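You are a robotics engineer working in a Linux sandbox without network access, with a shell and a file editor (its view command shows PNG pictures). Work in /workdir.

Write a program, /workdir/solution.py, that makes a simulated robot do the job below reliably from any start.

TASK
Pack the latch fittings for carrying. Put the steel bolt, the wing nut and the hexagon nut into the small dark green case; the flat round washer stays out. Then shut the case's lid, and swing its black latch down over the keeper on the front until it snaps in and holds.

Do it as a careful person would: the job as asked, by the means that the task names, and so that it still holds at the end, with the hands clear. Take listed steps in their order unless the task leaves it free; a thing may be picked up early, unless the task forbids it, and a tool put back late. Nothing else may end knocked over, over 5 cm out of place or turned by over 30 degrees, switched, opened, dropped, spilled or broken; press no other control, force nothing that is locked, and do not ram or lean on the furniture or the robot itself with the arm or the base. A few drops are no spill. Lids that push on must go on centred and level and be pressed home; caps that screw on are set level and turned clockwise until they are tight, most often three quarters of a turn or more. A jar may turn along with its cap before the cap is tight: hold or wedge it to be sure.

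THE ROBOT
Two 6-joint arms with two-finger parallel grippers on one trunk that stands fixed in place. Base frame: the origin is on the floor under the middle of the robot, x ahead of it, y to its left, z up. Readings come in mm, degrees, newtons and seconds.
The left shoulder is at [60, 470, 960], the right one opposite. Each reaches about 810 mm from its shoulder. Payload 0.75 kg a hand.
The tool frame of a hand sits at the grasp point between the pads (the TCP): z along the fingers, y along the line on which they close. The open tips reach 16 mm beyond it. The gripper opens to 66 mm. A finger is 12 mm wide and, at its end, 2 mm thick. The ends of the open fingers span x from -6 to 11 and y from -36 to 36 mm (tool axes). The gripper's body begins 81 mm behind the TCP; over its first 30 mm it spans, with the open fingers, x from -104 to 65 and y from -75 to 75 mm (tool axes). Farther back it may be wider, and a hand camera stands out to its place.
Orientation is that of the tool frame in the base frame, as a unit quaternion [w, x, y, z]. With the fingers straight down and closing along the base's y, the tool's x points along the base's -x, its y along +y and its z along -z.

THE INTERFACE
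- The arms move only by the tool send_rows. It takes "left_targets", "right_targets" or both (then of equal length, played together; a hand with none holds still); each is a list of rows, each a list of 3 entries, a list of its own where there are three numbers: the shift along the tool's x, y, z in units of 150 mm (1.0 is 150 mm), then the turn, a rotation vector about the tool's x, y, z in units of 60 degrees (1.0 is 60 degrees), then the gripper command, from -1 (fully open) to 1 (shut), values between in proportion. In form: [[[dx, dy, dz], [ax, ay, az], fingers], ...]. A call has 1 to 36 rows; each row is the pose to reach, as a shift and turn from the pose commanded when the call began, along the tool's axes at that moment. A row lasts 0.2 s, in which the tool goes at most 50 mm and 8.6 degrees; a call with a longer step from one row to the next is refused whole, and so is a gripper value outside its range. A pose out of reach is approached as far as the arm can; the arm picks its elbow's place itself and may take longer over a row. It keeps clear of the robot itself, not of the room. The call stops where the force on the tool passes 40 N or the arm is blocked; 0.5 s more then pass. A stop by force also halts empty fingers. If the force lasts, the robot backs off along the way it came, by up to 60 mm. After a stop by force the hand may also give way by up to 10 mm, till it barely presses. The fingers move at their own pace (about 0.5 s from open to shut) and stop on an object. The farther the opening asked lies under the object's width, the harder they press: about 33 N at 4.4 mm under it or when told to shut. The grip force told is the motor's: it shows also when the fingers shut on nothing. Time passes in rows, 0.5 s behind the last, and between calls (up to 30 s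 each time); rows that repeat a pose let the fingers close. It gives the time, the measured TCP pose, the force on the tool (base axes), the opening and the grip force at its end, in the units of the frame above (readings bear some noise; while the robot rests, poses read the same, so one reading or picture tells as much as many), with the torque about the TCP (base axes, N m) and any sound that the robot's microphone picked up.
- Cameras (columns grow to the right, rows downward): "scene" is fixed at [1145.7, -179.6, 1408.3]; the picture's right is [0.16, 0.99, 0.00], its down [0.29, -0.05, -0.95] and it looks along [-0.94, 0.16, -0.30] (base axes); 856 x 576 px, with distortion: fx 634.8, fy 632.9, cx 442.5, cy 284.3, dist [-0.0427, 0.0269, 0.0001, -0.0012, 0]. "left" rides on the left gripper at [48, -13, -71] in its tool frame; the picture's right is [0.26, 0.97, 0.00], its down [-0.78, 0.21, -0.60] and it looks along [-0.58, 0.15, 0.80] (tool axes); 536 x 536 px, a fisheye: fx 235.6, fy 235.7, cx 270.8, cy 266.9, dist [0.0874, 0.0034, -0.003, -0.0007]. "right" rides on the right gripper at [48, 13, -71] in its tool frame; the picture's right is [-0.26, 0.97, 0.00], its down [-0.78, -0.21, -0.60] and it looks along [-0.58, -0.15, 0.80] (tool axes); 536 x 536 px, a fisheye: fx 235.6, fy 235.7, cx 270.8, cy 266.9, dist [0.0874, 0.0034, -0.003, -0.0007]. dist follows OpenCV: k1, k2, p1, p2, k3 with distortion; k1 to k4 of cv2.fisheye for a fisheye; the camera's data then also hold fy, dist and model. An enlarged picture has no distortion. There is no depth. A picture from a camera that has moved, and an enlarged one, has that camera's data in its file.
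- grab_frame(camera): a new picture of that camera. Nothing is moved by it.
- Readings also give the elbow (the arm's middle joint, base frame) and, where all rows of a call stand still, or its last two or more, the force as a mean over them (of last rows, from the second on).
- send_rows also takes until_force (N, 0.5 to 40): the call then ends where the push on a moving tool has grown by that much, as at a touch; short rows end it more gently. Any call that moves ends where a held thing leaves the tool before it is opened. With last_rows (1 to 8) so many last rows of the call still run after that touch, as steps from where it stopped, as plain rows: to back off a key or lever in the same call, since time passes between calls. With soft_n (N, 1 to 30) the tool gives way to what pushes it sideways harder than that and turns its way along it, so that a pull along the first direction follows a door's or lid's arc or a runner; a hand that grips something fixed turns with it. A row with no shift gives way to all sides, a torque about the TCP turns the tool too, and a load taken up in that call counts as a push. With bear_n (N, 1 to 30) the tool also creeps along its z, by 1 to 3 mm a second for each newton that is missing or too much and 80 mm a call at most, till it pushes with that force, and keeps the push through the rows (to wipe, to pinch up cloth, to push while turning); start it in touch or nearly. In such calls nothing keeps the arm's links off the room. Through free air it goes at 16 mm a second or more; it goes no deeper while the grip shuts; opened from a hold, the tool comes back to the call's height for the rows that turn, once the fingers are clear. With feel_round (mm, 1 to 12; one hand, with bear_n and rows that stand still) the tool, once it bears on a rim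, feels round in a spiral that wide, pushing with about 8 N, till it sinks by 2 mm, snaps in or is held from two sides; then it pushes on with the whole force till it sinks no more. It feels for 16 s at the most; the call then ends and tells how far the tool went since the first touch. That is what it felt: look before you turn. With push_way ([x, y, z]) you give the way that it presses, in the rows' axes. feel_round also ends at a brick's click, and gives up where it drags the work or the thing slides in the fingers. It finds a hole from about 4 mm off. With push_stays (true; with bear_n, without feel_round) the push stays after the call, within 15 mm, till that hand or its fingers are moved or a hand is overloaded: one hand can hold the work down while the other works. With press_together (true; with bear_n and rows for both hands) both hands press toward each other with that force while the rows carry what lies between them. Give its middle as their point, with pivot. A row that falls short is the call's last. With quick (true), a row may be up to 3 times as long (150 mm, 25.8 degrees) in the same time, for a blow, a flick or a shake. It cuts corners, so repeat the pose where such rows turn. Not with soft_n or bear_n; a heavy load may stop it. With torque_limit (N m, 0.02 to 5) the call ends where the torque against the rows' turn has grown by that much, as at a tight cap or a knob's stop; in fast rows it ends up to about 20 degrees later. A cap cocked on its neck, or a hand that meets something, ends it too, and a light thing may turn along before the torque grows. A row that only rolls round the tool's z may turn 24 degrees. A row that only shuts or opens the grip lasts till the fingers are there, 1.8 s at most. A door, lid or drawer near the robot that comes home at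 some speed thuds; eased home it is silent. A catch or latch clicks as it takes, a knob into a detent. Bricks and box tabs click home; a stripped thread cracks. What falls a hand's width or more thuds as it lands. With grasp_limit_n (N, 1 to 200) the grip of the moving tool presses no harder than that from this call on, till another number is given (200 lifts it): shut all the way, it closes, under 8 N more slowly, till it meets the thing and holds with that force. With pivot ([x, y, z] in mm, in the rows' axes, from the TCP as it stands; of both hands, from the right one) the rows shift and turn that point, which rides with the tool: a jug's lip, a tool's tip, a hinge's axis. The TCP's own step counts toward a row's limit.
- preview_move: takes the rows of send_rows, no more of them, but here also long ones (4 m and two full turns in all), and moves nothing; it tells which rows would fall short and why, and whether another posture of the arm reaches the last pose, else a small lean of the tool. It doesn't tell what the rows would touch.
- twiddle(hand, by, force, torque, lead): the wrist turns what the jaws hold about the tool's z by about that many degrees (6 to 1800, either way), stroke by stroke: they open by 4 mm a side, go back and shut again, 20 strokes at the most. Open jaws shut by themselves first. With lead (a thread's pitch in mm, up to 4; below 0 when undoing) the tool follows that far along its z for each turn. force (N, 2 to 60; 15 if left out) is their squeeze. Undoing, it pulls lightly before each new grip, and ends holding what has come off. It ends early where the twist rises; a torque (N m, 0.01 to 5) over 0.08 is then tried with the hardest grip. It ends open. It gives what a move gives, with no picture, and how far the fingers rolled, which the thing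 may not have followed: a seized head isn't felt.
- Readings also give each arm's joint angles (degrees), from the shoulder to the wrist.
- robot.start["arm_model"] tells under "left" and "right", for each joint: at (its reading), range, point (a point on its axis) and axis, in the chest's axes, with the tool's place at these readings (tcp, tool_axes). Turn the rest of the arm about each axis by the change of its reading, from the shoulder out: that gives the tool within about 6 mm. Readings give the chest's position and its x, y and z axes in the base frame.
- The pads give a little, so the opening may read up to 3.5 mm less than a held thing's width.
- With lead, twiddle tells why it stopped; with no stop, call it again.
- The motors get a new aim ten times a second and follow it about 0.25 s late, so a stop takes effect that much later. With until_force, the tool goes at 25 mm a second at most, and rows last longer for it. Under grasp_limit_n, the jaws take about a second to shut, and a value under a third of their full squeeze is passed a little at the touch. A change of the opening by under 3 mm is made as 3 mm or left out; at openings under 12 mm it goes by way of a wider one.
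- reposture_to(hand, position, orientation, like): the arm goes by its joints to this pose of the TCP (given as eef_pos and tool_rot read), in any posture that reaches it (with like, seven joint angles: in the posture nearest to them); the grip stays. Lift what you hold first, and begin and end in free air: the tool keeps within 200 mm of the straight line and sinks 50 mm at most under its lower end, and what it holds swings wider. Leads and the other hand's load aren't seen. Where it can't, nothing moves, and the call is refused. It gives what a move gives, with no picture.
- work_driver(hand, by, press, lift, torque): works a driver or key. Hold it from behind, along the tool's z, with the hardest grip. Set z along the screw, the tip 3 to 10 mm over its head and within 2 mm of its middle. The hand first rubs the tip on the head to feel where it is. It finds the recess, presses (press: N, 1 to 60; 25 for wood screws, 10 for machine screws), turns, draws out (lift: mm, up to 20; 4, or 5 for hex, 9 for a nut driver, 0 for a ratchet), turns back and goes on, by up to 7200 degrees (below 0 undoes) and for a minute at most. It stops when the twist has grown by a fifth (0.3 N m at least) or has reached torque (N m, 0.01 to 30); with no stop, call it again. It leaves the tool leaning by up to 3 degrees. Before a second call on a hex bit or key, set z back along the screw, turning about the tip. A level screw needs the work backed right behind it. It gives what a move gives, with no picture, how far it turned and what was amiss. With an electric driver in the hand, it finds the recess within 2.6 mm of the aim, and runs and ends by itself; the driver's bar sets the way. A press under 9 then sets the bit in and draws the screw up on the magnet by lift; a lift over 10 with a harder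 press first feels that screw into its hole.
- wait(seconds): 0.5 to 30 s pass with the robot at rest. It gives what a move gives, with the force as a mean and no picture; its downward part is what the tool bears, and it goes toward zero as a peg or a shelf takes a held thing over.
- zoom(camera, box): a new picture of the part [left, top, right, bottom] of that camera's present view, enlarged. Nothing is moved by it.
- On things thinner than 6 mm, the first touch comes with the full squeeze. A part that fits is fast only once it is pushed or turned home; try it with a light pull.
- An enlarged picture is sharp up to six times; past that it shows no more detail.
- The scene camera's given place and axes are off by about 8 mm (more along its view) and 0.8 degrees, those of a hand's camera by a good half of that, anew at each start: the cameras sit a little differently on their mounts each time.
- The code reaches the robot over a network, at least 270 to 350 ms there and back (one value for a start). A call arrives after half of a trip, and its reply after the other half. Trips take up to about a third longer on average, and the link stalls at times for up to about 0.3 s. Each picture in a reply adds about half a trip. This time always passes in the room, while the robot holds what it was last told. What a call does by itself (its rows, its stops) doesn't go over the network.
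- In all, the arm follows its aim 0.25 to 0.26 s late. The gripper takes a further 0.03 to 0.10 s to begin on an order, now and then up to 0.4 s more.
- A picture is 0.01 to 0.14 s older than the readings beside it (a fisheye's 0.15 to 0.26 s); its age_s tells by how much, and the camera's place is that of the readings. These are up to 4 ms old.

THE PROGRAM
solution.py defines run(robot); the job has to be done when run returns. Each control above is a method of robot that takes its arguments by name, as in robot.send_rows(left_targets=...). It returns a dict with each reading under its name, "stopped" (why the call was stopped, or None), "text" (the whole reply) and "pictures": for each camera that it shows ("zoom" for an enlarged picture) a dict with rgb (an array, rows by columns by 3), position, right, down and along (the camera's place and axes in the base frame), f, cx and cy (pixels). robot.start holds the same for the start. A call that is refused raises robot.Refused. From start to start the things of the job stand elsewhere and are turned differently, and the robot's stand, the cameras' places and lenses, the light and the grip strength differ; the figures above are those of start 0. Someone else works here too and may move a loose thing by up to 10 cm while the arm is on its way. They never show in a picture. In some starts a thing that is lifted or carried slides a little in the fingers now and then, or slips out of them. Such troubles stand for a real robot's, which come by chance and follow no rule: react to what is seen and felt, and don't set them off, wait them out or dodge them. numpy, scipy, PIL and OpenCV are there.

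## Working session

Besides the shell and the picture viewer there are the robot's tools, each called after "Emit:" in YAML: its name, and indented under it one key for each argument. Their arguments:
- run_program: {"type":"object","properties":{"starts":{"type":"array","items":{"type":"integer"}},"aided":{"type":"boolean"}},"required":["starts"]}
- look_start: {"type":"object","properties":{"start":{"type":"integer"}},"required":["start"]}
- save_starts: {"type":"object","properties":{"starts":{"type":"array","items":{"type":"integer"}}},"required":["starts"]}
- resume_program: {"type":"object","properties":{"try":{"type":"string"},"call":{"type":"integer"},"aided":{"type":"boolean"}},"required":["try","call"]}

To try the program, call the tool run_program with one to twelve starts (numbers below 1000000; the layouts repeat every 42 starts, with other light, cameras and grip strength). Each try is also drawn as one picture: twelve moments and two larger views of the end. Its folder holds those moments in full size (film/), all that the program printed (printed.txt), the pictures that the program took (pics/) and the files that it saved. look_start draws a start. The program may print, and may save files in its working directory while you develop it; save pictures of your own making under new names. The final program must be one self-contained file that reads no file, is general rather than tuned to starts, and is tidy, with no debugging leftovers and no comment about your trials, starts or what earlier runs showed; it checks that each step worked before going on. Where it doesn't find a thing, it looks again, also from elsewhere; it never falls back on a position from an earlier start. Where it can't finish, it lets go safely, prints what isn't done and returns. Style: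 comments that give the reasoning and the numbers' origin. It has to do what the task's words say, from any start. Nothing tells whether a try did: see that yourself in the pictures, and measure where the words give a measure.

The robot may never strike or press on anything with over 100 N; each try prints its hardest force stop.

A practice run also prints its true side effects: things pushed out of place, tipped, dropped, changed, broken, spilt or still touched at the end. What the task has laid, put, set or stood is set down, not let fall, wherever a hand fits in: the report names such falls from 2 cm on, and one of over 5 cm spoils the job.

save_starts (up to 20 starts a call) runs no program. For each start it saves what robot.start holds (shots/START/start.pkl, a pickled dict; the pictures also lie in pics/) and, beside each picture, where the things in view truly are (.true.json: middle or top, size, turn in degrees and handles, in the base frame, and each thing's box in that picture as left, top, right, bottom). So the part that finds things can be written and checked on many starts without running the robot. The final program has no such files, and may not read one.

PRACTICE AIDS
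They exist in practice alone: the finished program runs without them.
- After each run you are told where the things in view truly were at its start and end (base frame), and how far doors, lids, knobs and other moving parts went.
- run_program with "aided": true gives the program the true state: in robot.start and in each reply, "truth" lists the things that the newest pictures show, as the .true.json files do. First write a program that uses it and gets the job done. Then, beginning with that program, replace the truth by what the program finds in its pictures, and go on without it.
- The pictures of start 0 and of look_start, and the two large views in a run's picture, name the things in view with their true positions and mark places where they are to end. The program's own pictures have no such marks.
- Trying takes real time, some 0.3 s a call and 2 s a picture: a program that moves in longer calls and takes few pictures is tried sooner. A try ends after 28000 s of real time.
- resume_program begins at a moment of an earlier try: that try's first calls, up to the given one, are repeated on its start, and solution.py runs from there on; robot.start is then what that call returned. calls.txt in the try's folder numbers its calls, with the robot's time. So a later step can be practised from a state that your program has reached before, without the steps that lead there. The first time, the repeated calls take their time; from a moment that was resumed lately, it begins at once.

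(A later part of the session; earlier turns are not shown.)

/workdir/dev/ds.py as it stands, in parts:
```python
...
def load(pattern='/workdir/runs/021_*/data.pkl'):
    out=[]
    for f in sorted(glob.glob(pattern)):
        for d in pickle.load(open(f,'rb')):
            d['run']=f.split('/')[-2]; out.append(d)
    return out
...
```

```bash
cd /workdir && cat src/e_job.py
```

```text
# ---------------------------------------------------------------------------
# The job
# ---------------------------------------------------------------------------

FITTINGS = ("bolt", "wing nut", "nut")      # the largest first, while the case has the most room


class Unfinished(Exception):
    """The job can't go on; the message says why."""


class Bench:
    """What is known about the things on the board, and the ways of looking at them."""

    def __init__(self, robot):
        self.link, self.belief = Link(robot), Belief()
        self.arms = {hand: Arm(self.link, self.belief, hand) for hand in SHOULDER}
        self.at_work = set()                        # the hands that are away from their rest
        self.fixtures = []                          # blocks beside the board, known once the case is found
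        self.lid, self.latch = LID_OPEN, LATCH_OPEN
        self.loose, self.packed = {}, {}            # parts by name: on the board, and in the case's frame
        self.lumps = []                             # (clearness, spot) of what was examined and not recognised
        self.nearest_x = np.inf                     # the board reaches at least this near, for a part lay there

    @property
    def case(self):
        return self.belief.case

    @property
    def case_place(self):
        return self.belief.mean[:3].copy()

    @property
    def missing(self):
        return [name for name in FITTINGS if name not in self.loose and name not in self.packed]

    def room(self, but=None):
        parts = [part.block for part in self.loose.values() if part.name != but]
        return Room(self.case, self.lid, self.latch, parts + self.fixtures)

    def use(self, *hands):
        """The first of these arms; any other goes back to its rest, out of the way."""
        for hand in sorted(self.at_work - set(hands)):
            self.arms[hand].travel(self.arms[hand].home, self.room())
        self.at_work = set(hands)
        return self.arms[hands[0]] if hands else None

    def see_case(self, arm, sight=None, lids=()):
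        """Corrects the belief from a picture, and tells whether the case was made out in it. It is
        sought where it should be, then a little beside that and, from far enough off, anywhere, since
        someone may have moved it. Of the angles in `lids`, the one that fits best is taken as the lid's."""
        sight = sight or arm.look()
        self.belief.loosen_case(1, 0.5)
        H = self.belief.selector(arm.hand, arm.reading)
        # Each stage: mm, degrees and the most surprise. The arm's own error makes a surprise of up to 20.
        stages = [(0, 0, 22), (25, 8, 30)] if self.fixtures else []
        if sight.camera().p[2] > BOARD_Z + 300:
            stages.append((100, 20, 40))
        for moved, turned, most_surprise in stages:
            covariance = H @ self.belief.covariance @ H.T + np.diag(np.r_[np.zeros(6), moved, moved, turned] ** 2)
            fits = {lid: fit_case(sight, lid, H @ self.belief.mean, covariance, search=moved > 50)
                    for lid in lids or [self.lid]}
            lid, fit = max(fits.items(), key=lambda entry: entry[1].found * entry[1].share if entry[1] else 0)
            note("case", arm.hand, moved, [(k, f.found, f.seen) for k, f in fits.items() if f], fit and fit.found and (round(fit.surprise), fit.params - H @ self.belief.mean))
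            # A right fit finds over 60 % of the outline in the picture, a wrong one under 45 %.
            if fit and fit.found >= 60 and fit.share > 0.55 and fit.surprise < most_surprise:
                self.belief.loosen_case(moved, turned)
                self.belief.absorb(H, fit.params, fit.covariance)
                sight.error, sight.covariance, self.lid = fit.params[:6], fit.covariance[:6, :6], lid
                self.fixtures = self.fixtures or [(Pose(self.case.p, np.eye(3)), BENCH_TOOLS)]
                return True
        return False

    def find_case(self, arm, lids=()):
        """Seeks the case from high up, turning the hand if it doesn't show."""
        for swing in (0, -30, 30):
            arm.travel(overview(arm.hand, swing), self.room())
            if self.see_case(arm, lids=lids):
                return True
        return False

    def check_case(self, arm, lids=()):
        """A look at the case from where the hand is, else from a little farther off, else from high up."""
        if self.see_case(arm, lids=lids):
            return
        arm.travel(drawn_back(arm.hand, arm.pose, 80), self.room())
        if not self.see_case(arm, lids=lids) and not self.find_case(arm, lids):
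            raise Unfinished("the case is no longer to be seen")

    def case_stays(self, arm):
        """A last look before touching the case: whether it still stands where it was."""
        believed = self.case_place
        return self.see_case(arm) and np.linalg.norm(self.case_place - believed) < 10

    def approach(self, arm, pose):
        """Brings a hand to a pose in the case's frame and checks the case's place from there. False if
        the hand has lost its load, or the case has been moved so that what was planned no longer holds."""
        planned = self.case_place
        arm.travel(self.case @ pose, self.room())
        if arm.dropped:
            return False
        self.check_case(arm)
        if np.linalg.norm(self.case_place - planned) > 20:
            return False
        if np.linalg.norm(arm.pose.p - self.case.out(pose.p)) > 30:
            arm.travel(self.case @ pose, self.room())
        return not arm.dropped and np.linalg.norm(arm.pose.p - self.case.out(pose.p)) < 30

    def seat_camera(self, arm):
        """Learns how the camera sits on the hand, with the fingertips before the board beside the case."""
        fits = []
        for ahead, aside in ((-60, 230), (0, 190), (50, 240)):
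            x, y = self.case.p[:2]
            spot = np.array([min(x, 400) + ahead, np.clip(y + arm.side * aside, -380, 310), BOARD_Z])
            R = pointing(bearing(arm.hand, spot), 15)
            arm.travel(at_tip(spot - 100 * R @ unit(TIP - arm.mount.p), R), self.room())
            sight = arm.look()
            fits.append(fit_mount(sight.picture, arm.mount, arm.gap))
            note("mount", arm.hand, fits[-1].params, fits[-1].found, fits[-1].seen)
            if fits[-1].share > 0.9:
                break
        best = max(fits, key=lambda fit: fit.found)
        if best.share > 0.7:
            arm.mount = arm.mount.nudged(best.params)
            self.belief.loosen_arm(arm.hand, 2)     # what was learnt so far took the camera's error for the arm's
        self.see_case(arm, arm.sight(sight.picture))

    def examine(self, arm, spot, expected=None):
        """Enlarges a spot of the board and notes the fittings there. Of two sightings of one fitting the
        more exact one holds; if they are far apart, the surer one."""
        sight = arm.zoom([*spot[:2], BOARD_Z + 5], 62)
        found = recognise(sight, spot[:2], 28, expected)
        note("examine", arm.hand, spot[:2], [(part.name, part.shape.toppled, round(part.score, 1), part.place, round(part.doubt)) for part in found])
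        for part in found:
            earlier = self.loose.setdefault(part.name, part)
            same = np.linalg.norm((part.place - earlier.place)[:2]) < 90
            if part.doubt < earlier.doubt if same else part.score > earlier.score:
                self.loose[part.name] = part
            self.nearest_x = min(self.nearest_x, part.place[0] + 2 * part.doubt)
        if self.missing:        # enlarged, a real thing has a clearness of 5 to 13, a shadow or a stain up to 3.3
            self.lumps += [(clearness, lump) for clearness, lump in BoardMap(sight, self.case, self.lid, found).marks()
                           if clearness > 4 and np.linalg.norm(lump - spot[:2]) < 30]
        return found

    def suspect(self, name):
        """Takes the clearest lump seen lately, if there is one, for a fitting that is missing."""
        if self.lumps:
            self.loose[name] = Lump(name, max(self.lumps, key=lambda entry: entry[0])[1])
            note("SUSPECT", name, self.loose[name].place, [round(c, 1) for c, _ in self.lumps])

    def scan(self, arm, sight, most=7):
        """Examines the marks on the board that a wide picture shows, until all parts are known beyond doubt.
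        Marks where a known part lies come last: a missing fitting may have fallen against it."""
        def explained(spot, parts):
            return any(part.distance(spot) < 15 for part in parts)

        spots, seen = [spot for _, spot in BoardMap(sight, self.case, self.lid).marks()], []
        for spot in sorted(spots, key=lambda spot: explained(spot, self.loose.values())):
            doubtful = "washer" not in self.loose or any(part.score < Match.SURE + 0.7 for part in self.loose.values())
            wanted = self.missing or doubtful and not explained(spot, self.loose.values())
            if wanted and most > 0 and not explained(spot, seen):
                seen += self.examine(arm, spot)
                most -= 1

    def view_of(self, points):
        """The better hand's viewpoint for some points in the case's frame."""
        views = [Viewpoint(hand, arm.mount, self.case.out(points), self.room()) for hand, arm in self.arms.items()]
        return min(views, key=lambda view: view.cost)

    def lookouts(self, thorough):
        """Hands and poses to search from: the overviews, then views of what the case hides."""
        for hand in SHOULDER:
            yield hand, overview(hand)
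        if thorough:
            for x, y in ((115, 0), (0, 115), (0, -115), (-110, 0), (170, 130), (170, -130), (230, 0)):
                if (view := self.view_of([[x, y, 5]])).possible:
                    yield view.hand, view.pose
            for hand in SHOULDER:
                for swing in (-35, 35):
                    yield hand, overview(hand, swing)

    def look_from(self, hand, pose):
        arm = self.use(hand)
        arm.opening = FULL_GAP
        arm.travel(pose, self.room())
        sight = arm.look()
        self.see_case(arm, sight)
        return arm, sight

    def search(self, thorough):
        """Looks over the board until no fitting is missing."""
        lookouts = self.lookouts(thorough)
        while self.missing and (lookout := next(lookouts, None)):
            self.scan(*self.look_from(*lookout))

    def look_inside(self):
        """The fittings that show on the case's floor, by name and in the case's frame."""
        view = self.view_of(grid([-25, 35], [-40, 40], [6]))
        if not view.possible:
            return {}
        arm, _ = self.look_from(view.hand, view.pose)
        found = recognise(arm.zoom(self.case.out([5, 0, 5]), 80), self.case.p[:2], 55, on_board=False)
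        places = [self.case.inverse() @ part.frame for part in found]
        note("inside", [(part.name, part.shape.toppled, round(part.score, 1), place.p[:2]) for part, place in zip(found, places)])
        return {part.name: Part(part.shape, [*place.p[:2], yaw_of(place.R)]) for part, place in zip(found, places)
                if part.name in FITTINGS and block_distance(place.p, CAVITY) < 0}

    def survey(self):
        """The first look round, in which each hand also learns its camera's seat."""
        if not any(self.find_case(self.use(hand)) for hand in ("right", "left")):
            raise Unfinished("the case was not found")
        for hand in ("right", "left"):
            self.scan(*self.look_from(hand, overview(hand)))
            self.seat_camera(self.arms[hand])
        self.search(thorough=True)


class Packer(Bench):
    """Puts the fittings into the case."""

    def __init__(self, robot):
        super().__init__(robot)
        self.slid = np.zeros(3)     # how far the hands have moved the case from where it stood
        self.slipped = set()        # the fittings that fell from the fingers over the case and weren't seen since

    def pack_all(self):
        """Packs what lies on the board and checks the result, until that check turns up nothing more."""
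        try:
            for _ in range(4):
                self.pack_loose()
                self.take_stock()
                if self.loose.keys().isdisjoint(FITTINGS):
                    break
        finally:
            self.restore_case()
        if outside := [name for name in FITTINGS if name not in self.packed]:
            raise Unfinished("these are not in the case: " + ", ".join(outside))
        for name in sorted(self.slipped):
            print(f"The {name} slipped out over the case and wasn't seen again. It may not be inside.")

    def pack_loose(self):
        """Up to five attempts at each fitting that isn't known to be in the case."""
        for name in FITTINGS:
            for _ in range(5):
                if name in self.missing:
                    self.search(thorough=True)
                if name not in self.loose:
                    break
                self.pack(name)

    def take_stock(self):
        """Checks the case's contents. A fitting that was let go inside but doesn't show may lie against
        another; it counts as packed unless it turns up on the board. One that is nowhere to be
        recognised may have fallen against something."""
        released, self.packed = self.packed, self.look_inside()
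        self.slipped -= self.packed.keys()
        self.lumps.clear()
        self.search(thorough=any(name in self.slipped or name not in released for name in self.missing))
        self.loose = {name: part for name, part in self.loose.items() if name not in self.packed}
        self.packed = {**released, **self.packed}
        if self.missing and self.loose.keys().isdisjoint(FITTINGS):
            self.suspect(self.missing[0])

    def pack(self, name):
        """One attempt. What it changes is noted in `loose` and `packed`."""
        grasp = self.choose_grasp(name)
        grasp = grasp and self.pick(grasp)
        if grasp:
            arm = self.arms[grasp.hand]
            try:
                self.set_down(arm, grasp)
            finally:
                if len(arm.load):
                    self.give_up(arm, grasp)

    def choose_grasp(self, name):
        """The easier hand's grasp. Where neither hand can well both take the part and reach into the
        case, or the part lies under the open lid, the case is slid to a better place first."""
        for may_slide in (True, False):
            grasps = [Grasp(hand, self.loose[name], self.room(but=name)).choose() for hand in SHOULDER]
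            cost, grasp = min(((g.cost + stretch_cost(g.hand, self.case), g) for g in grasps), key=lambda entry: entry[0])
            note("grasp", name, grasp.hand, round(cost, 1), grasp.values, round(grasp.free), round(grasp.slack))
            if not may_slide or cost < 4.2:
                break
            # The case stays on the board if it comes 45 mm nearer than it stood, or as near as a part lay.
            least_x = min(self.case_place[0] - self.slid[0] - 45, self.nearest_x + 10)
            slides = [Slide(g, self.case_place, list(self.loose.values()), least_x) for g in grasps if g.free > 0]
            slide = min(slides, key=lambda slide: slide.cost, default=None)
            if not slide or slide.cost > cost - 1:
                break
            if not self.slide(slide.place - self.case_place):
                return None
        return grasp if grasp.possible else None

    def slide(self, change):
        """Slides the open case by its side wall. Tells whether it got hold of it."""
        arm = self.use(slide_cost(self.case_place, self.case_place + change, self.loose.values())[1])
        grip = wall_grip(arm.hand)
        above = grip.shifted(-55 * grip.R[:, 2])
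        arm.opening = WALL_OPENING
        if not self.approach(arm, above):
            return False
        start = self.case_place
        arm.settle(self.case @ above)
        arm.glide(self.case @ grip)
        arm.set_opening(0, grasp_limit_n=15)        # ample for the light case, and kind to its plastic
        note("wall", arm.gap, change, (arm.pose.p - self.case.out(grip.p)))
        held = arm.gap > 1.5 and np.linalg.norm(arm.pose.p - self.case.out(grip.p)) < 15
        if held:
            steps = int(np.linalg.norm(change * [1, 1, 2]) / 7) + 3
            arm.follow([arm.aim(Pose.on_board(start + share * change) @ grip) for share in eased(steps)], rest=1)
            dragged = arm.pose @ grip.inverse()
            self.belief.mean[:3] = [*dragged.p[:2], yaw_of(dragged.R)]
            self.slid += self.case_place - start
        self.belief.loosen_case(6, 4)
        arm.set_opening(WALL_OPENING, grasp_limit_n=200)
        arm.glide(self.case @ above)
        believed = self.case_place
        self.check_case(arm)
        if held and np.linalg.norm(self.case_place - believed) < 30:      # more would be someone else's doing
            self.slid += self.case_place - believed
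        note("slid", self.slid)
        return held

    def restore_case(self):
        """Slides the case back to about where it stood."""
        for _ in range(3):
            if np.linalg.norm(self.slid * [1, 1, 1.5]) < 24:
                return
            start, parts = self.case_place, self.loose.values()

            def cost(off):
                return slide_cost(start, start - self.slid + off, parts)[0] + (np.linalg.norm(off * [1, 1, 2]) / 28) ** 4

            self.slide(cheapest(cost, [(-22, 22), (-22, 22), (-8, 8)], tries=60) - self.slid)

    def look_for(self, arm, part):
        """A close look at a part, where it should be and then round there. None if it is gone."""
        del self.loose[part.name]
        self.lumps.clear()
        for match in self.examine(arm, part.place, part.shape):
            if match.name == part.name:
                H = self.belief.selector(arm.hand, arm.reading)[:6]
                self.belief.absorb(H, match.fit.params[:6], match.fit.covariance[:6, :6])
                return match
        if isinstance(part, Lump):
            self.suspect(part.name)
        else:
            self.scan(arm, arm.look(), most=4)
        return self.loose.get(part.name)

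    def pick(self, grasp):
        """Takes a part from the board. Gives the grasp as it was made, or None."""
        arm, name = self.use(grasp.hand), grasp.part.name
        for _ in range(4):
            arm.opening = grasp.opening
            arm.travel(grasp.before, self.room())
            part = self.look_for(arm, grasp.part)
            if not part or np.linalg.norm(part.place[:2] - grasp.part.place[:2]) > 40:
                return None
            grasp = Grasp(arm.hand, part, self.room(but=name)).choose(grasp)
            if not grasp.possible:
                return None
            if np.linalg.norm(arm.pose.twist_to(grasp.before) * [1, 1, 1, 2, 2, 2]) < 25:
                break
        else:
            return None
        arm.opening = grasp.opening
        arm.settle(grasp.before)
        self.touch_down(arm, grasp.pose)
        if abs(grasp.pose.R[2, 1]) > 0.08:      # on a slope the lower fingertip rises as it closes
            arm.set_opening(part.shape.width + 7)
            self.touch_down(arm, arm.pose)
        arm.set_opening(0)
        note("gripped", name, arm.gap)
        if not 0.45 * part.shape.width < arm.gap < 20:      # all three are narrower than the washer
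            arm.set_opening(grasp.opening)
            arm.glide(grasp.before)
            return None
        del self.loose[name]
        self.packed.pop(name, None)
        self.slipped.discard(name)
        arm.load = grasp.held.out(part.shape.points)
        arm.glide(grasp.before)
        return grasp

    @staticmethod
    def touch_down(arm, pose):
        """Lowers the fingertips until the board stops them, then lets up until they press with a few newtons."""
        for depth in (5, 10, 15):
            arm.glide(pose.shifted(-depth * UP), 45)
            note("  touch", depth, pose.R.T @ (arm.pose.p - pose.p), (arm.pose.p - pose.p)[2].round(1))
            if arm.pose.p[2] > pose.p[2] - depth + 3:
                break
        arm.play(arm.pressing([np.zeros(3)], [-3 * UP]))

    def set_down(self, arm, grasp):
        """Sets the held part down on the case's floor, if it can."""
        for _ in range(3):
            if arm.dropped:
                return
            placing = Placing(grasp, self.room(), list(self.packed.values()), len(self.packed) < len(FITTINGS) - 1)
            note("placing", round(placing.cost, 1), np.array([placing.free, placing.slack, placing.fall, placing.apart]), placing.rest.place)
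            if not placing.possible:
                return
            if not self.approach(arm, placing.entry):
                continue
            entry, pose = self.case @ placing.entry, self.case @ placing.pose
            arm.settle(entry)
            arm.glide(pose)
            arm.settle(pose, 3)
            note("  down", arm.pose.p - pose.p, arm.gap)
            # A hand that something has stopped higher up would let the part fall too far.
            if arm.dropped or arm.pose.p[2] - pose.p[2] + placing.fall < 42:
                arm.set_opening(max(placing.opening, arm.gap + 8))
                self.packed[grasp.part.name] = placing.rest
                note("packed", grasp.part.name)
            arm.glide(entry)
            if not len(arm.load):
                return

    def give_up(self, arm, grasp):
        """Lays a part back where it was taken. If it has slipped out, looks round for it instead."""
        if not arm.dropped:
            arm.travel(grasp.before, self.room())
        if arm.dropped:
            under = self.case.into(arm.pose.out(TIP))
            note("DROPPED", grasp.part.name, under)
            if block_distance(under, CAVITY) < 40:      # the hand stops a little beyond where it fell
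                self.packed[grasp.part.name] = Part(grasp.part.shape, [*np.clip(under[:2], -40, 40), 0])
                self.slipped.add(grasp.part.name)
            arm.set_opening(grasp.opening)
            self.scan(arm, arm.look(), most=3)
        else:
            self.touch_down(arm, grasp.pose)
            self.loose[grasp.part.name] = grasp.part
            arm.set_opening(grasp.opening)
            arm.glide(grasp.before)
```

View /workdir/dev/m0.png

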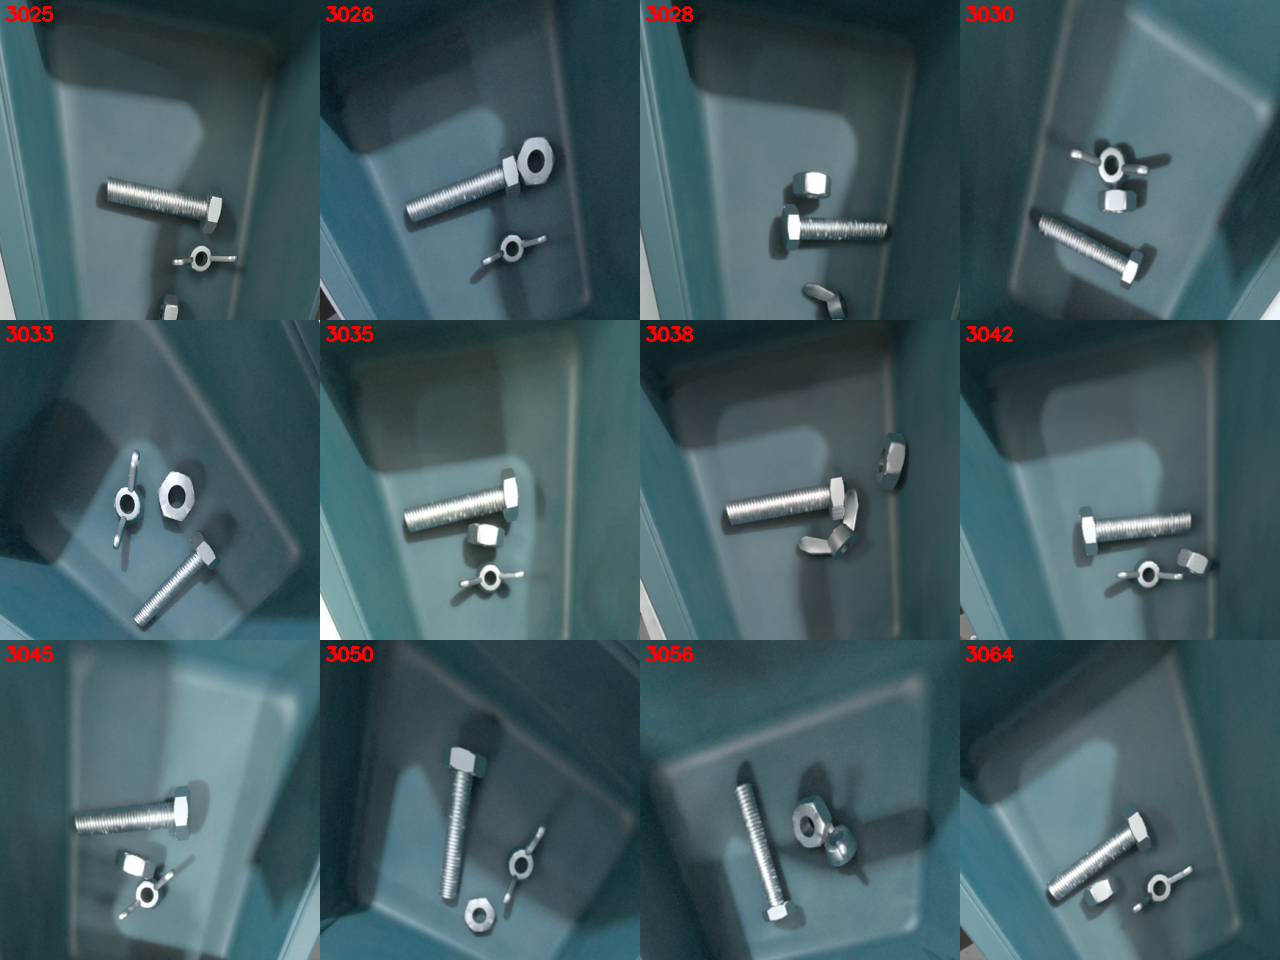

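```bash
cd /workdir && python - <<'E'
import cv2, numpy as np, json
d='runs/059_start3030/pics/'
names=['128_left','134_left','138_right','144_left','146_left','148_left','155_left','161_right','163_right']
ims=[]
for n in names:
    im=cv2.imread(d+n+'.png'); cv2.putText(im,n,(5,20),0,0.7,(0,0,255),2); ims.append(cv2.resize(im,(480,480)))
    j=json.load(open(d+n+'.json')); print(n,{k:np.round(v,2).tolist() for k,v in j.items() if k in('position','along')})
cv2.imwrite('dev/m0.png',np.vstack([np.hstack(ims[i:i+3]) for i in (0,3,6)]))
E
cat src/d_robot.py
```

```text
128_left {'position': [554.7, 101.6, 1211.0], 'along': [-0.19, -0.67, -0.72]}
134_left {'position': [264.2, 205.1, 1055.5], 'along': [0.68, -0.65, -0.35]}
138_right {'position': [444.2, -158.0, 1015.3], 'along': [0.42, 0.91, 0.0]}
144_left {'position': [182.3, 70.5, 1043.9], 'along': [0.99, -0.04, 0.15]}
146_left {'position': [180.1, 71.9, 1122.4], 'along': [0.99, -0.05, 0.16]}
148_left {'position': [251.7, 301.2, 1258.8], 'along': [0.74, -0.47, -0.49]}
155_left {'position': [450.8, 300.2, 1042.5], 'along': [0.28, -0.96, -0.07]}
161_right {'position': [173.0, 80.2, 1038.7], 'along': [0.99, -0.03, 0.11]}
163_right {'position': [233.7, 89.4, 1022.1], 'along': [1.0, -0.02, 0.07]}


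# ---------------------------------------------------------------------------
# The robot: what is believed about its errors, and how its arms are moved
# ---------------------------------------------------------------------------

class Belief:
    """A Kalman filter for the case's place and for the error in each arm's readings.

    An arm's error is taken as fixed offsets of its joints plus a remainder at the tool, which drifts
    as the arm moves. State: the case (x, y, yaw), then per arm 6 offsets and 6 for the remainder.
    """
    FIRST = {"left": 3, "right": 15}

    def __init__(self):
        arm = [0.7, 1.2, 1.2, 2, 2, 3] + [4, 4, 4, 0.6, 0.6, 0.6]      # gives the stated 2 to 6 degrees
        self.mean = np.r_[450.0, 0, 0, np.zeros(24)]
        self.covariance = np.diag(np.r_[300, 300, 30, arm, arm] ** 2.0)

    @property
    def case(self):
        return Pose.on_board(self.mean[:3])

    def selector(self, hand, reading):
        """The map from the state to this reading's error (6) and the case's place (3)."""
        first, H = self.FIRST[hand], np.zeros((9, len(self.mean)))
        H[:6, first:first + 6] = joint_jacobian(hand, inverse(hand, reading)[0])
        H[:6, first + 6:first + 12] = np.eye(6)
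        H[6:, :3] = np.eye(3)
        return H

    def error(self, hand, reading):
        return self.selector(hand, reading)[:6] @ self.mean

    def loosen_arm(self, hand, share):
        # Between looks 250 mm apart the remainder changes by about 3 mm and half a degree: that is a share of 1.
        index = self.FIRST[hand] + 6 + np.arange(6)
        self.covariance[index, index] += share * np.array([3, 3, 3, 0.5, 0.5, 0.5]) ** 2

    def loosen_case(self, shift, yaw):
        self.covariance[[0, 1, 2], [0, 1, 2]] += np.array([shift, shift, yaw], float) ** 2

    def absorb(self, H, mean, covariance):
        """Takes over a fit that began from this belief's prior for H @ state."""
        prior = H @ self.covariance @ H.T
        gain = self.covariance @ H.T @ np.linalg.inv(prior)
        self.mean = self.mean + gain @ (mean - H @ self.mean)
        self.covariance = self.covariance - gain @ (prior - covariance) @ gain.T
        self.covariance = (self.covariance + self.covariance.T) / 2


class Link:
    """The connection to the robot; it keeps the newest readings and the sounds heard so far."""

    def __init__(self, robot):
        self.robot, self.readings, self.sounds = robot, robot.start, []

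    def send(self, commands, **options):
        """One call that plays commanded poses, given by arm. Tells why it ended early, or None."""
        rows = {arm.hand + "_targets": [arm.row(pose) for pose in poses] for arm, poses in commands.items()}
        self.readings = self.robot.send_rows(**rows, **options)
        if self.readings.get("heard"):
            self.sounds.append(str(self.readings["heard"]))
        why = self.readings["stopped"] or ("out of reach" if "out of reach" in self.readings["text"] else None)
        for arm, poses in commands.items():     # after a stop the robot holds about where it has got to
            arm.command, arm.command_known = (arm.reading, False) if why else (poses[-1], arm.command_known)
        return why


def dead_band(q):
    """The least and most by which the joints' commands can lead them (degrees) before they slip.
    Measured in free air; the shoulder's band is widest, and grows with the weight that it holds out."""
    upper, fore, roll, bend = np.radians([q[1] + 11.3, q[1] + q[2], q[3], q[4]])
    hand_out = np.sin(fore) * np.cos(bend) + np.cos(fore) * np.sin(bend) * np.cos(roll)
    lever = 306 * np.sin(upper) + 300 * np.sin(fore) + 60 * hand_out        # the hand weighs 60 mm beyond the wrist
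    return (np.array([-0.15, 0.38 - 0.0056 * lever, -0.3, -0.15, -0.45, -0.1]),
            np.array([0.15, 0.94 - 0.0022 * lever, 0.4, 0.15, 0.1, 0.1]))


class Arm:
    """One arm. Poses given to it are true poses; it allows for the believed error of its readings
    and for the friction in its soft joints. Moves return why they ended early, or None."""
    JOINT_ENDS = np.array([[-170, -100, 27, -172, -100, -173], [170, 68, 175, 172, 125, 173]])
    STIFFNESS = np.array([2.8, 2.8, 4, 1.5, 2, 1])      # N m for each degree by which a command leads its joint

    def __init__(self, link, belief, hand):
        self.link, self.belief, self.hand = link, belief, hand
        self.side = 1 if hand == "left" else -1
        self.command = self.home = self.last_look = self.reading
        self.command_known, self.lead = True, np.zeros(6)       # lead: of the joints' commands over the joints
        self.lens = Picture(link.robot.start["pictures"][hand])
        self.mount = self.reading.inverse() @ self.lens.told
        self.opening, self.load = FULL_GAP, np.zeros((0, 3))      # load: the points of a held part, in the tool's frame

    @property
    def reading(self):
        w, x, y, z = self.link.readings[self.hand + "_tool_rot"]
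        return Pose(self.link.readings[self.hand + "_eef_pos"], Rotation.from_quat([x, y, z, w]).as_matrix())

    @property
    def pose(self):
        return self.reading.nudged(self.belief.error(self.hand, self.reading))

    @property
    def gap(self):
        return self.link.readings[self.hand + "_finger_gap"]

    @property
    def dropped(self):
        """Whether the part that the hand should hold has slipped out. Empty fingers read 0; a wing nut
        that has turned in them and hangs by a wing still reads about 2 mm."""
        return len(self.load) > 0 and self.gap < 0.7

    def angles(self, pose):
        return inverse(self.hand, pose)[0]

    def aim(self, pose):
        """The reading at which the tool truly has this pose."""
        aim = pose
        for _ in range(2):
            aim = pose.nudged(-self.belief.error(self.hand, aim))
        return aim

    def row(self, command):
        step = self.command.inverse() @ command
        return [(step.p / 150).tolist(), (turn_between(np.eye(3), step.R) / 60).tolist(), 1 - 2 * self.opening / FULL_GAP]

    def play(self, commands, **options):
        """Sends commanded poses as rows, split to stay within 50 mm and 8.6 degrees a row and 36 rows a call."""
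        queue = []
        for start, end in zip([self.command] + commands, commands):
            twist = start.twist_to(end)
            parts = int(max(np.linalg.norm(twist[:3]) / 47, np.linalg.norm(twist[3:]) / 8)) + 1
            queue += [start.nudged(twist * (i + 1) / parts) for i in range(parts)]
        while queue:
            # A rotation vector folds over at half a turn, so a call ends before that.
            near = [np.linalg.norm(turn_between(self.command.R, pose.R)) < 150 for pose in queue[:36]]
            count = near.index(False) if False in near else len(near)
            if why := self.link.send({self: queue[:count]}, **options):
                return why
            queue = queue[count:]
        return None

    def follow(self, aims, rest=0, **options):
        """Leads the readings through these poses: where a joint turns back, its command is taken
        briskly across the dead band. A lead found beyond the band is kept for a short way."""
        last = self.angles(self.reading)
        lead = self.angles(self.command) - last
        excess = lead - np.clip(lead, *dead_band(last))
        commands = []
        for q in map(self.angles, aims):
            excess *= np.exp(-np.abs(q - last) / 10)
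            low, high = dead_band(q)
            lead = np.clip(lead + 8 * (q - last), low + np.minimum(excess, 0), high + np.maximum(excess, 0))
            commands.append(forward(self.hand, np.clip(q + lead, *self.JOINT_ENDS))[0])
            last = q
        self.lead = lead
        return self.play(commands + commands[-1:] * rest, **options)

    def glide(self, pose, speed=60, rest=1, **options):
        """A straight move with a soft start and end; `speed` is its mean in mm/s."""
        start = self.reading
        twist = start.twist_to(self.aim(pose))
        count = int(np.ceil(max(np.linalg.norm(twist[:3]) / (0.2 * speed), np.linalg.norm(twist[3:]) / 4, 1)))
        return self.follow([start.nudged(share * twist) for share in eased(count)], rest, **options)

    def settle(self, pose, tolerance=2.0):
        """Takes up what the joints have trailed."""
        for _ in range(3):
            if np.linalg.norm(self.pose.out(TIP) - pose.out(TIP)) < tolerance or self.glide(pose):
                break

    def travel(self, goal, room, stride=42):
        """A move through free air round what stands on the board."""
        for _ in range(3):      # with the arm stretched, friction alone can read as a force that stops it
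            points = np.concatenate([hand_points(self.gap), hand_points(self.opening), self.load])
            stations = route(self.hand, self.pose, goal, points, room)
            why = self.follow(joint_path(self.hand, [self.reading] + [self.aim(pose) for pose in stations[1:]], stride), 1)
            if not why or self.dropped:
                break
        if not why and not self.command_known:      # after a free move the joints trail by what the model says
            self.command, self.command_known = forward(self.hand, self.angles(self.reading) + self.lead)[0], True
        return why

    def pressing(self, shifts, forces):
        """Commands that carry the tool by these shifts while its joints, as springs, press with these forces."""
        start, commands = self.reading, []
        last = self.angles(start)
        lead = np.clip(self.angles(self.command) - last, *dead_band(last))
        for shift, force in zip(shifts, forces):
            q = self.angles(start.shifted(shift))
            lead = np.clip(lead + 8 * (q - last), *dead_band(q))
            torques = np.degrees(joint_jacobian(self.hand, q)[:3]).T @ force / 1000
            commands.append(forward(self.hand, q + lead + torques / self.STIFFNESS)[0])
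            last = q
        return commands

    def set_opening(self, opening, **options):
        self.opening, self.load = float(np.clip(opening, 0, FULL_GAP)), np.zeros((0, 3))
        for _ in range(2):      # a stop by force halts the fingers too
            if not self.play([self.command] * 3, **options):
                break

    def sight(self, picture):
        moved = np.linalg.norm(self.last_look.twist_to(self.reading) * [1, 1, 1, 3, 3, 3])
        self.belief.loosen_arm(self.hand, min(1.0, 0.02 + moved / 250))
        self.last_look = self.reading
        H = self.belief.selector(self.hand, self.reading)[:6]
        return Sight(picture, self.reading, self.mount, self.gap, H @ self.belief.mean, H @ self.belief.covariance @ H.T)

    def look(self):
        return self.sight(Picture(self.link.robot.grab_frame(camera=self.hand)["pictures"][self.hand]))

    def zoom(self, point, radius):
        """An enlarged picture of what lies within `radius` mm of a point."""
        seen = (self.pose @ self.mount).into(point)
        half = int(np.clip(radius * self.lens.focal[0] / np.linalg.norm(seen), 45, 200))    # 45 px is the sixfold limit
        left, top = np.clip(self.lens.pixels(seen) - half, 0, self.lens.size - 2 * half).astype(int).tolist()
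        reply = self.link.robot.zoom(camera=self.hand, box=[left, top, left + 2 * half, top + 2 * half])
        return self.sight(Picture(reply["pictures"]["zoom"]))
```

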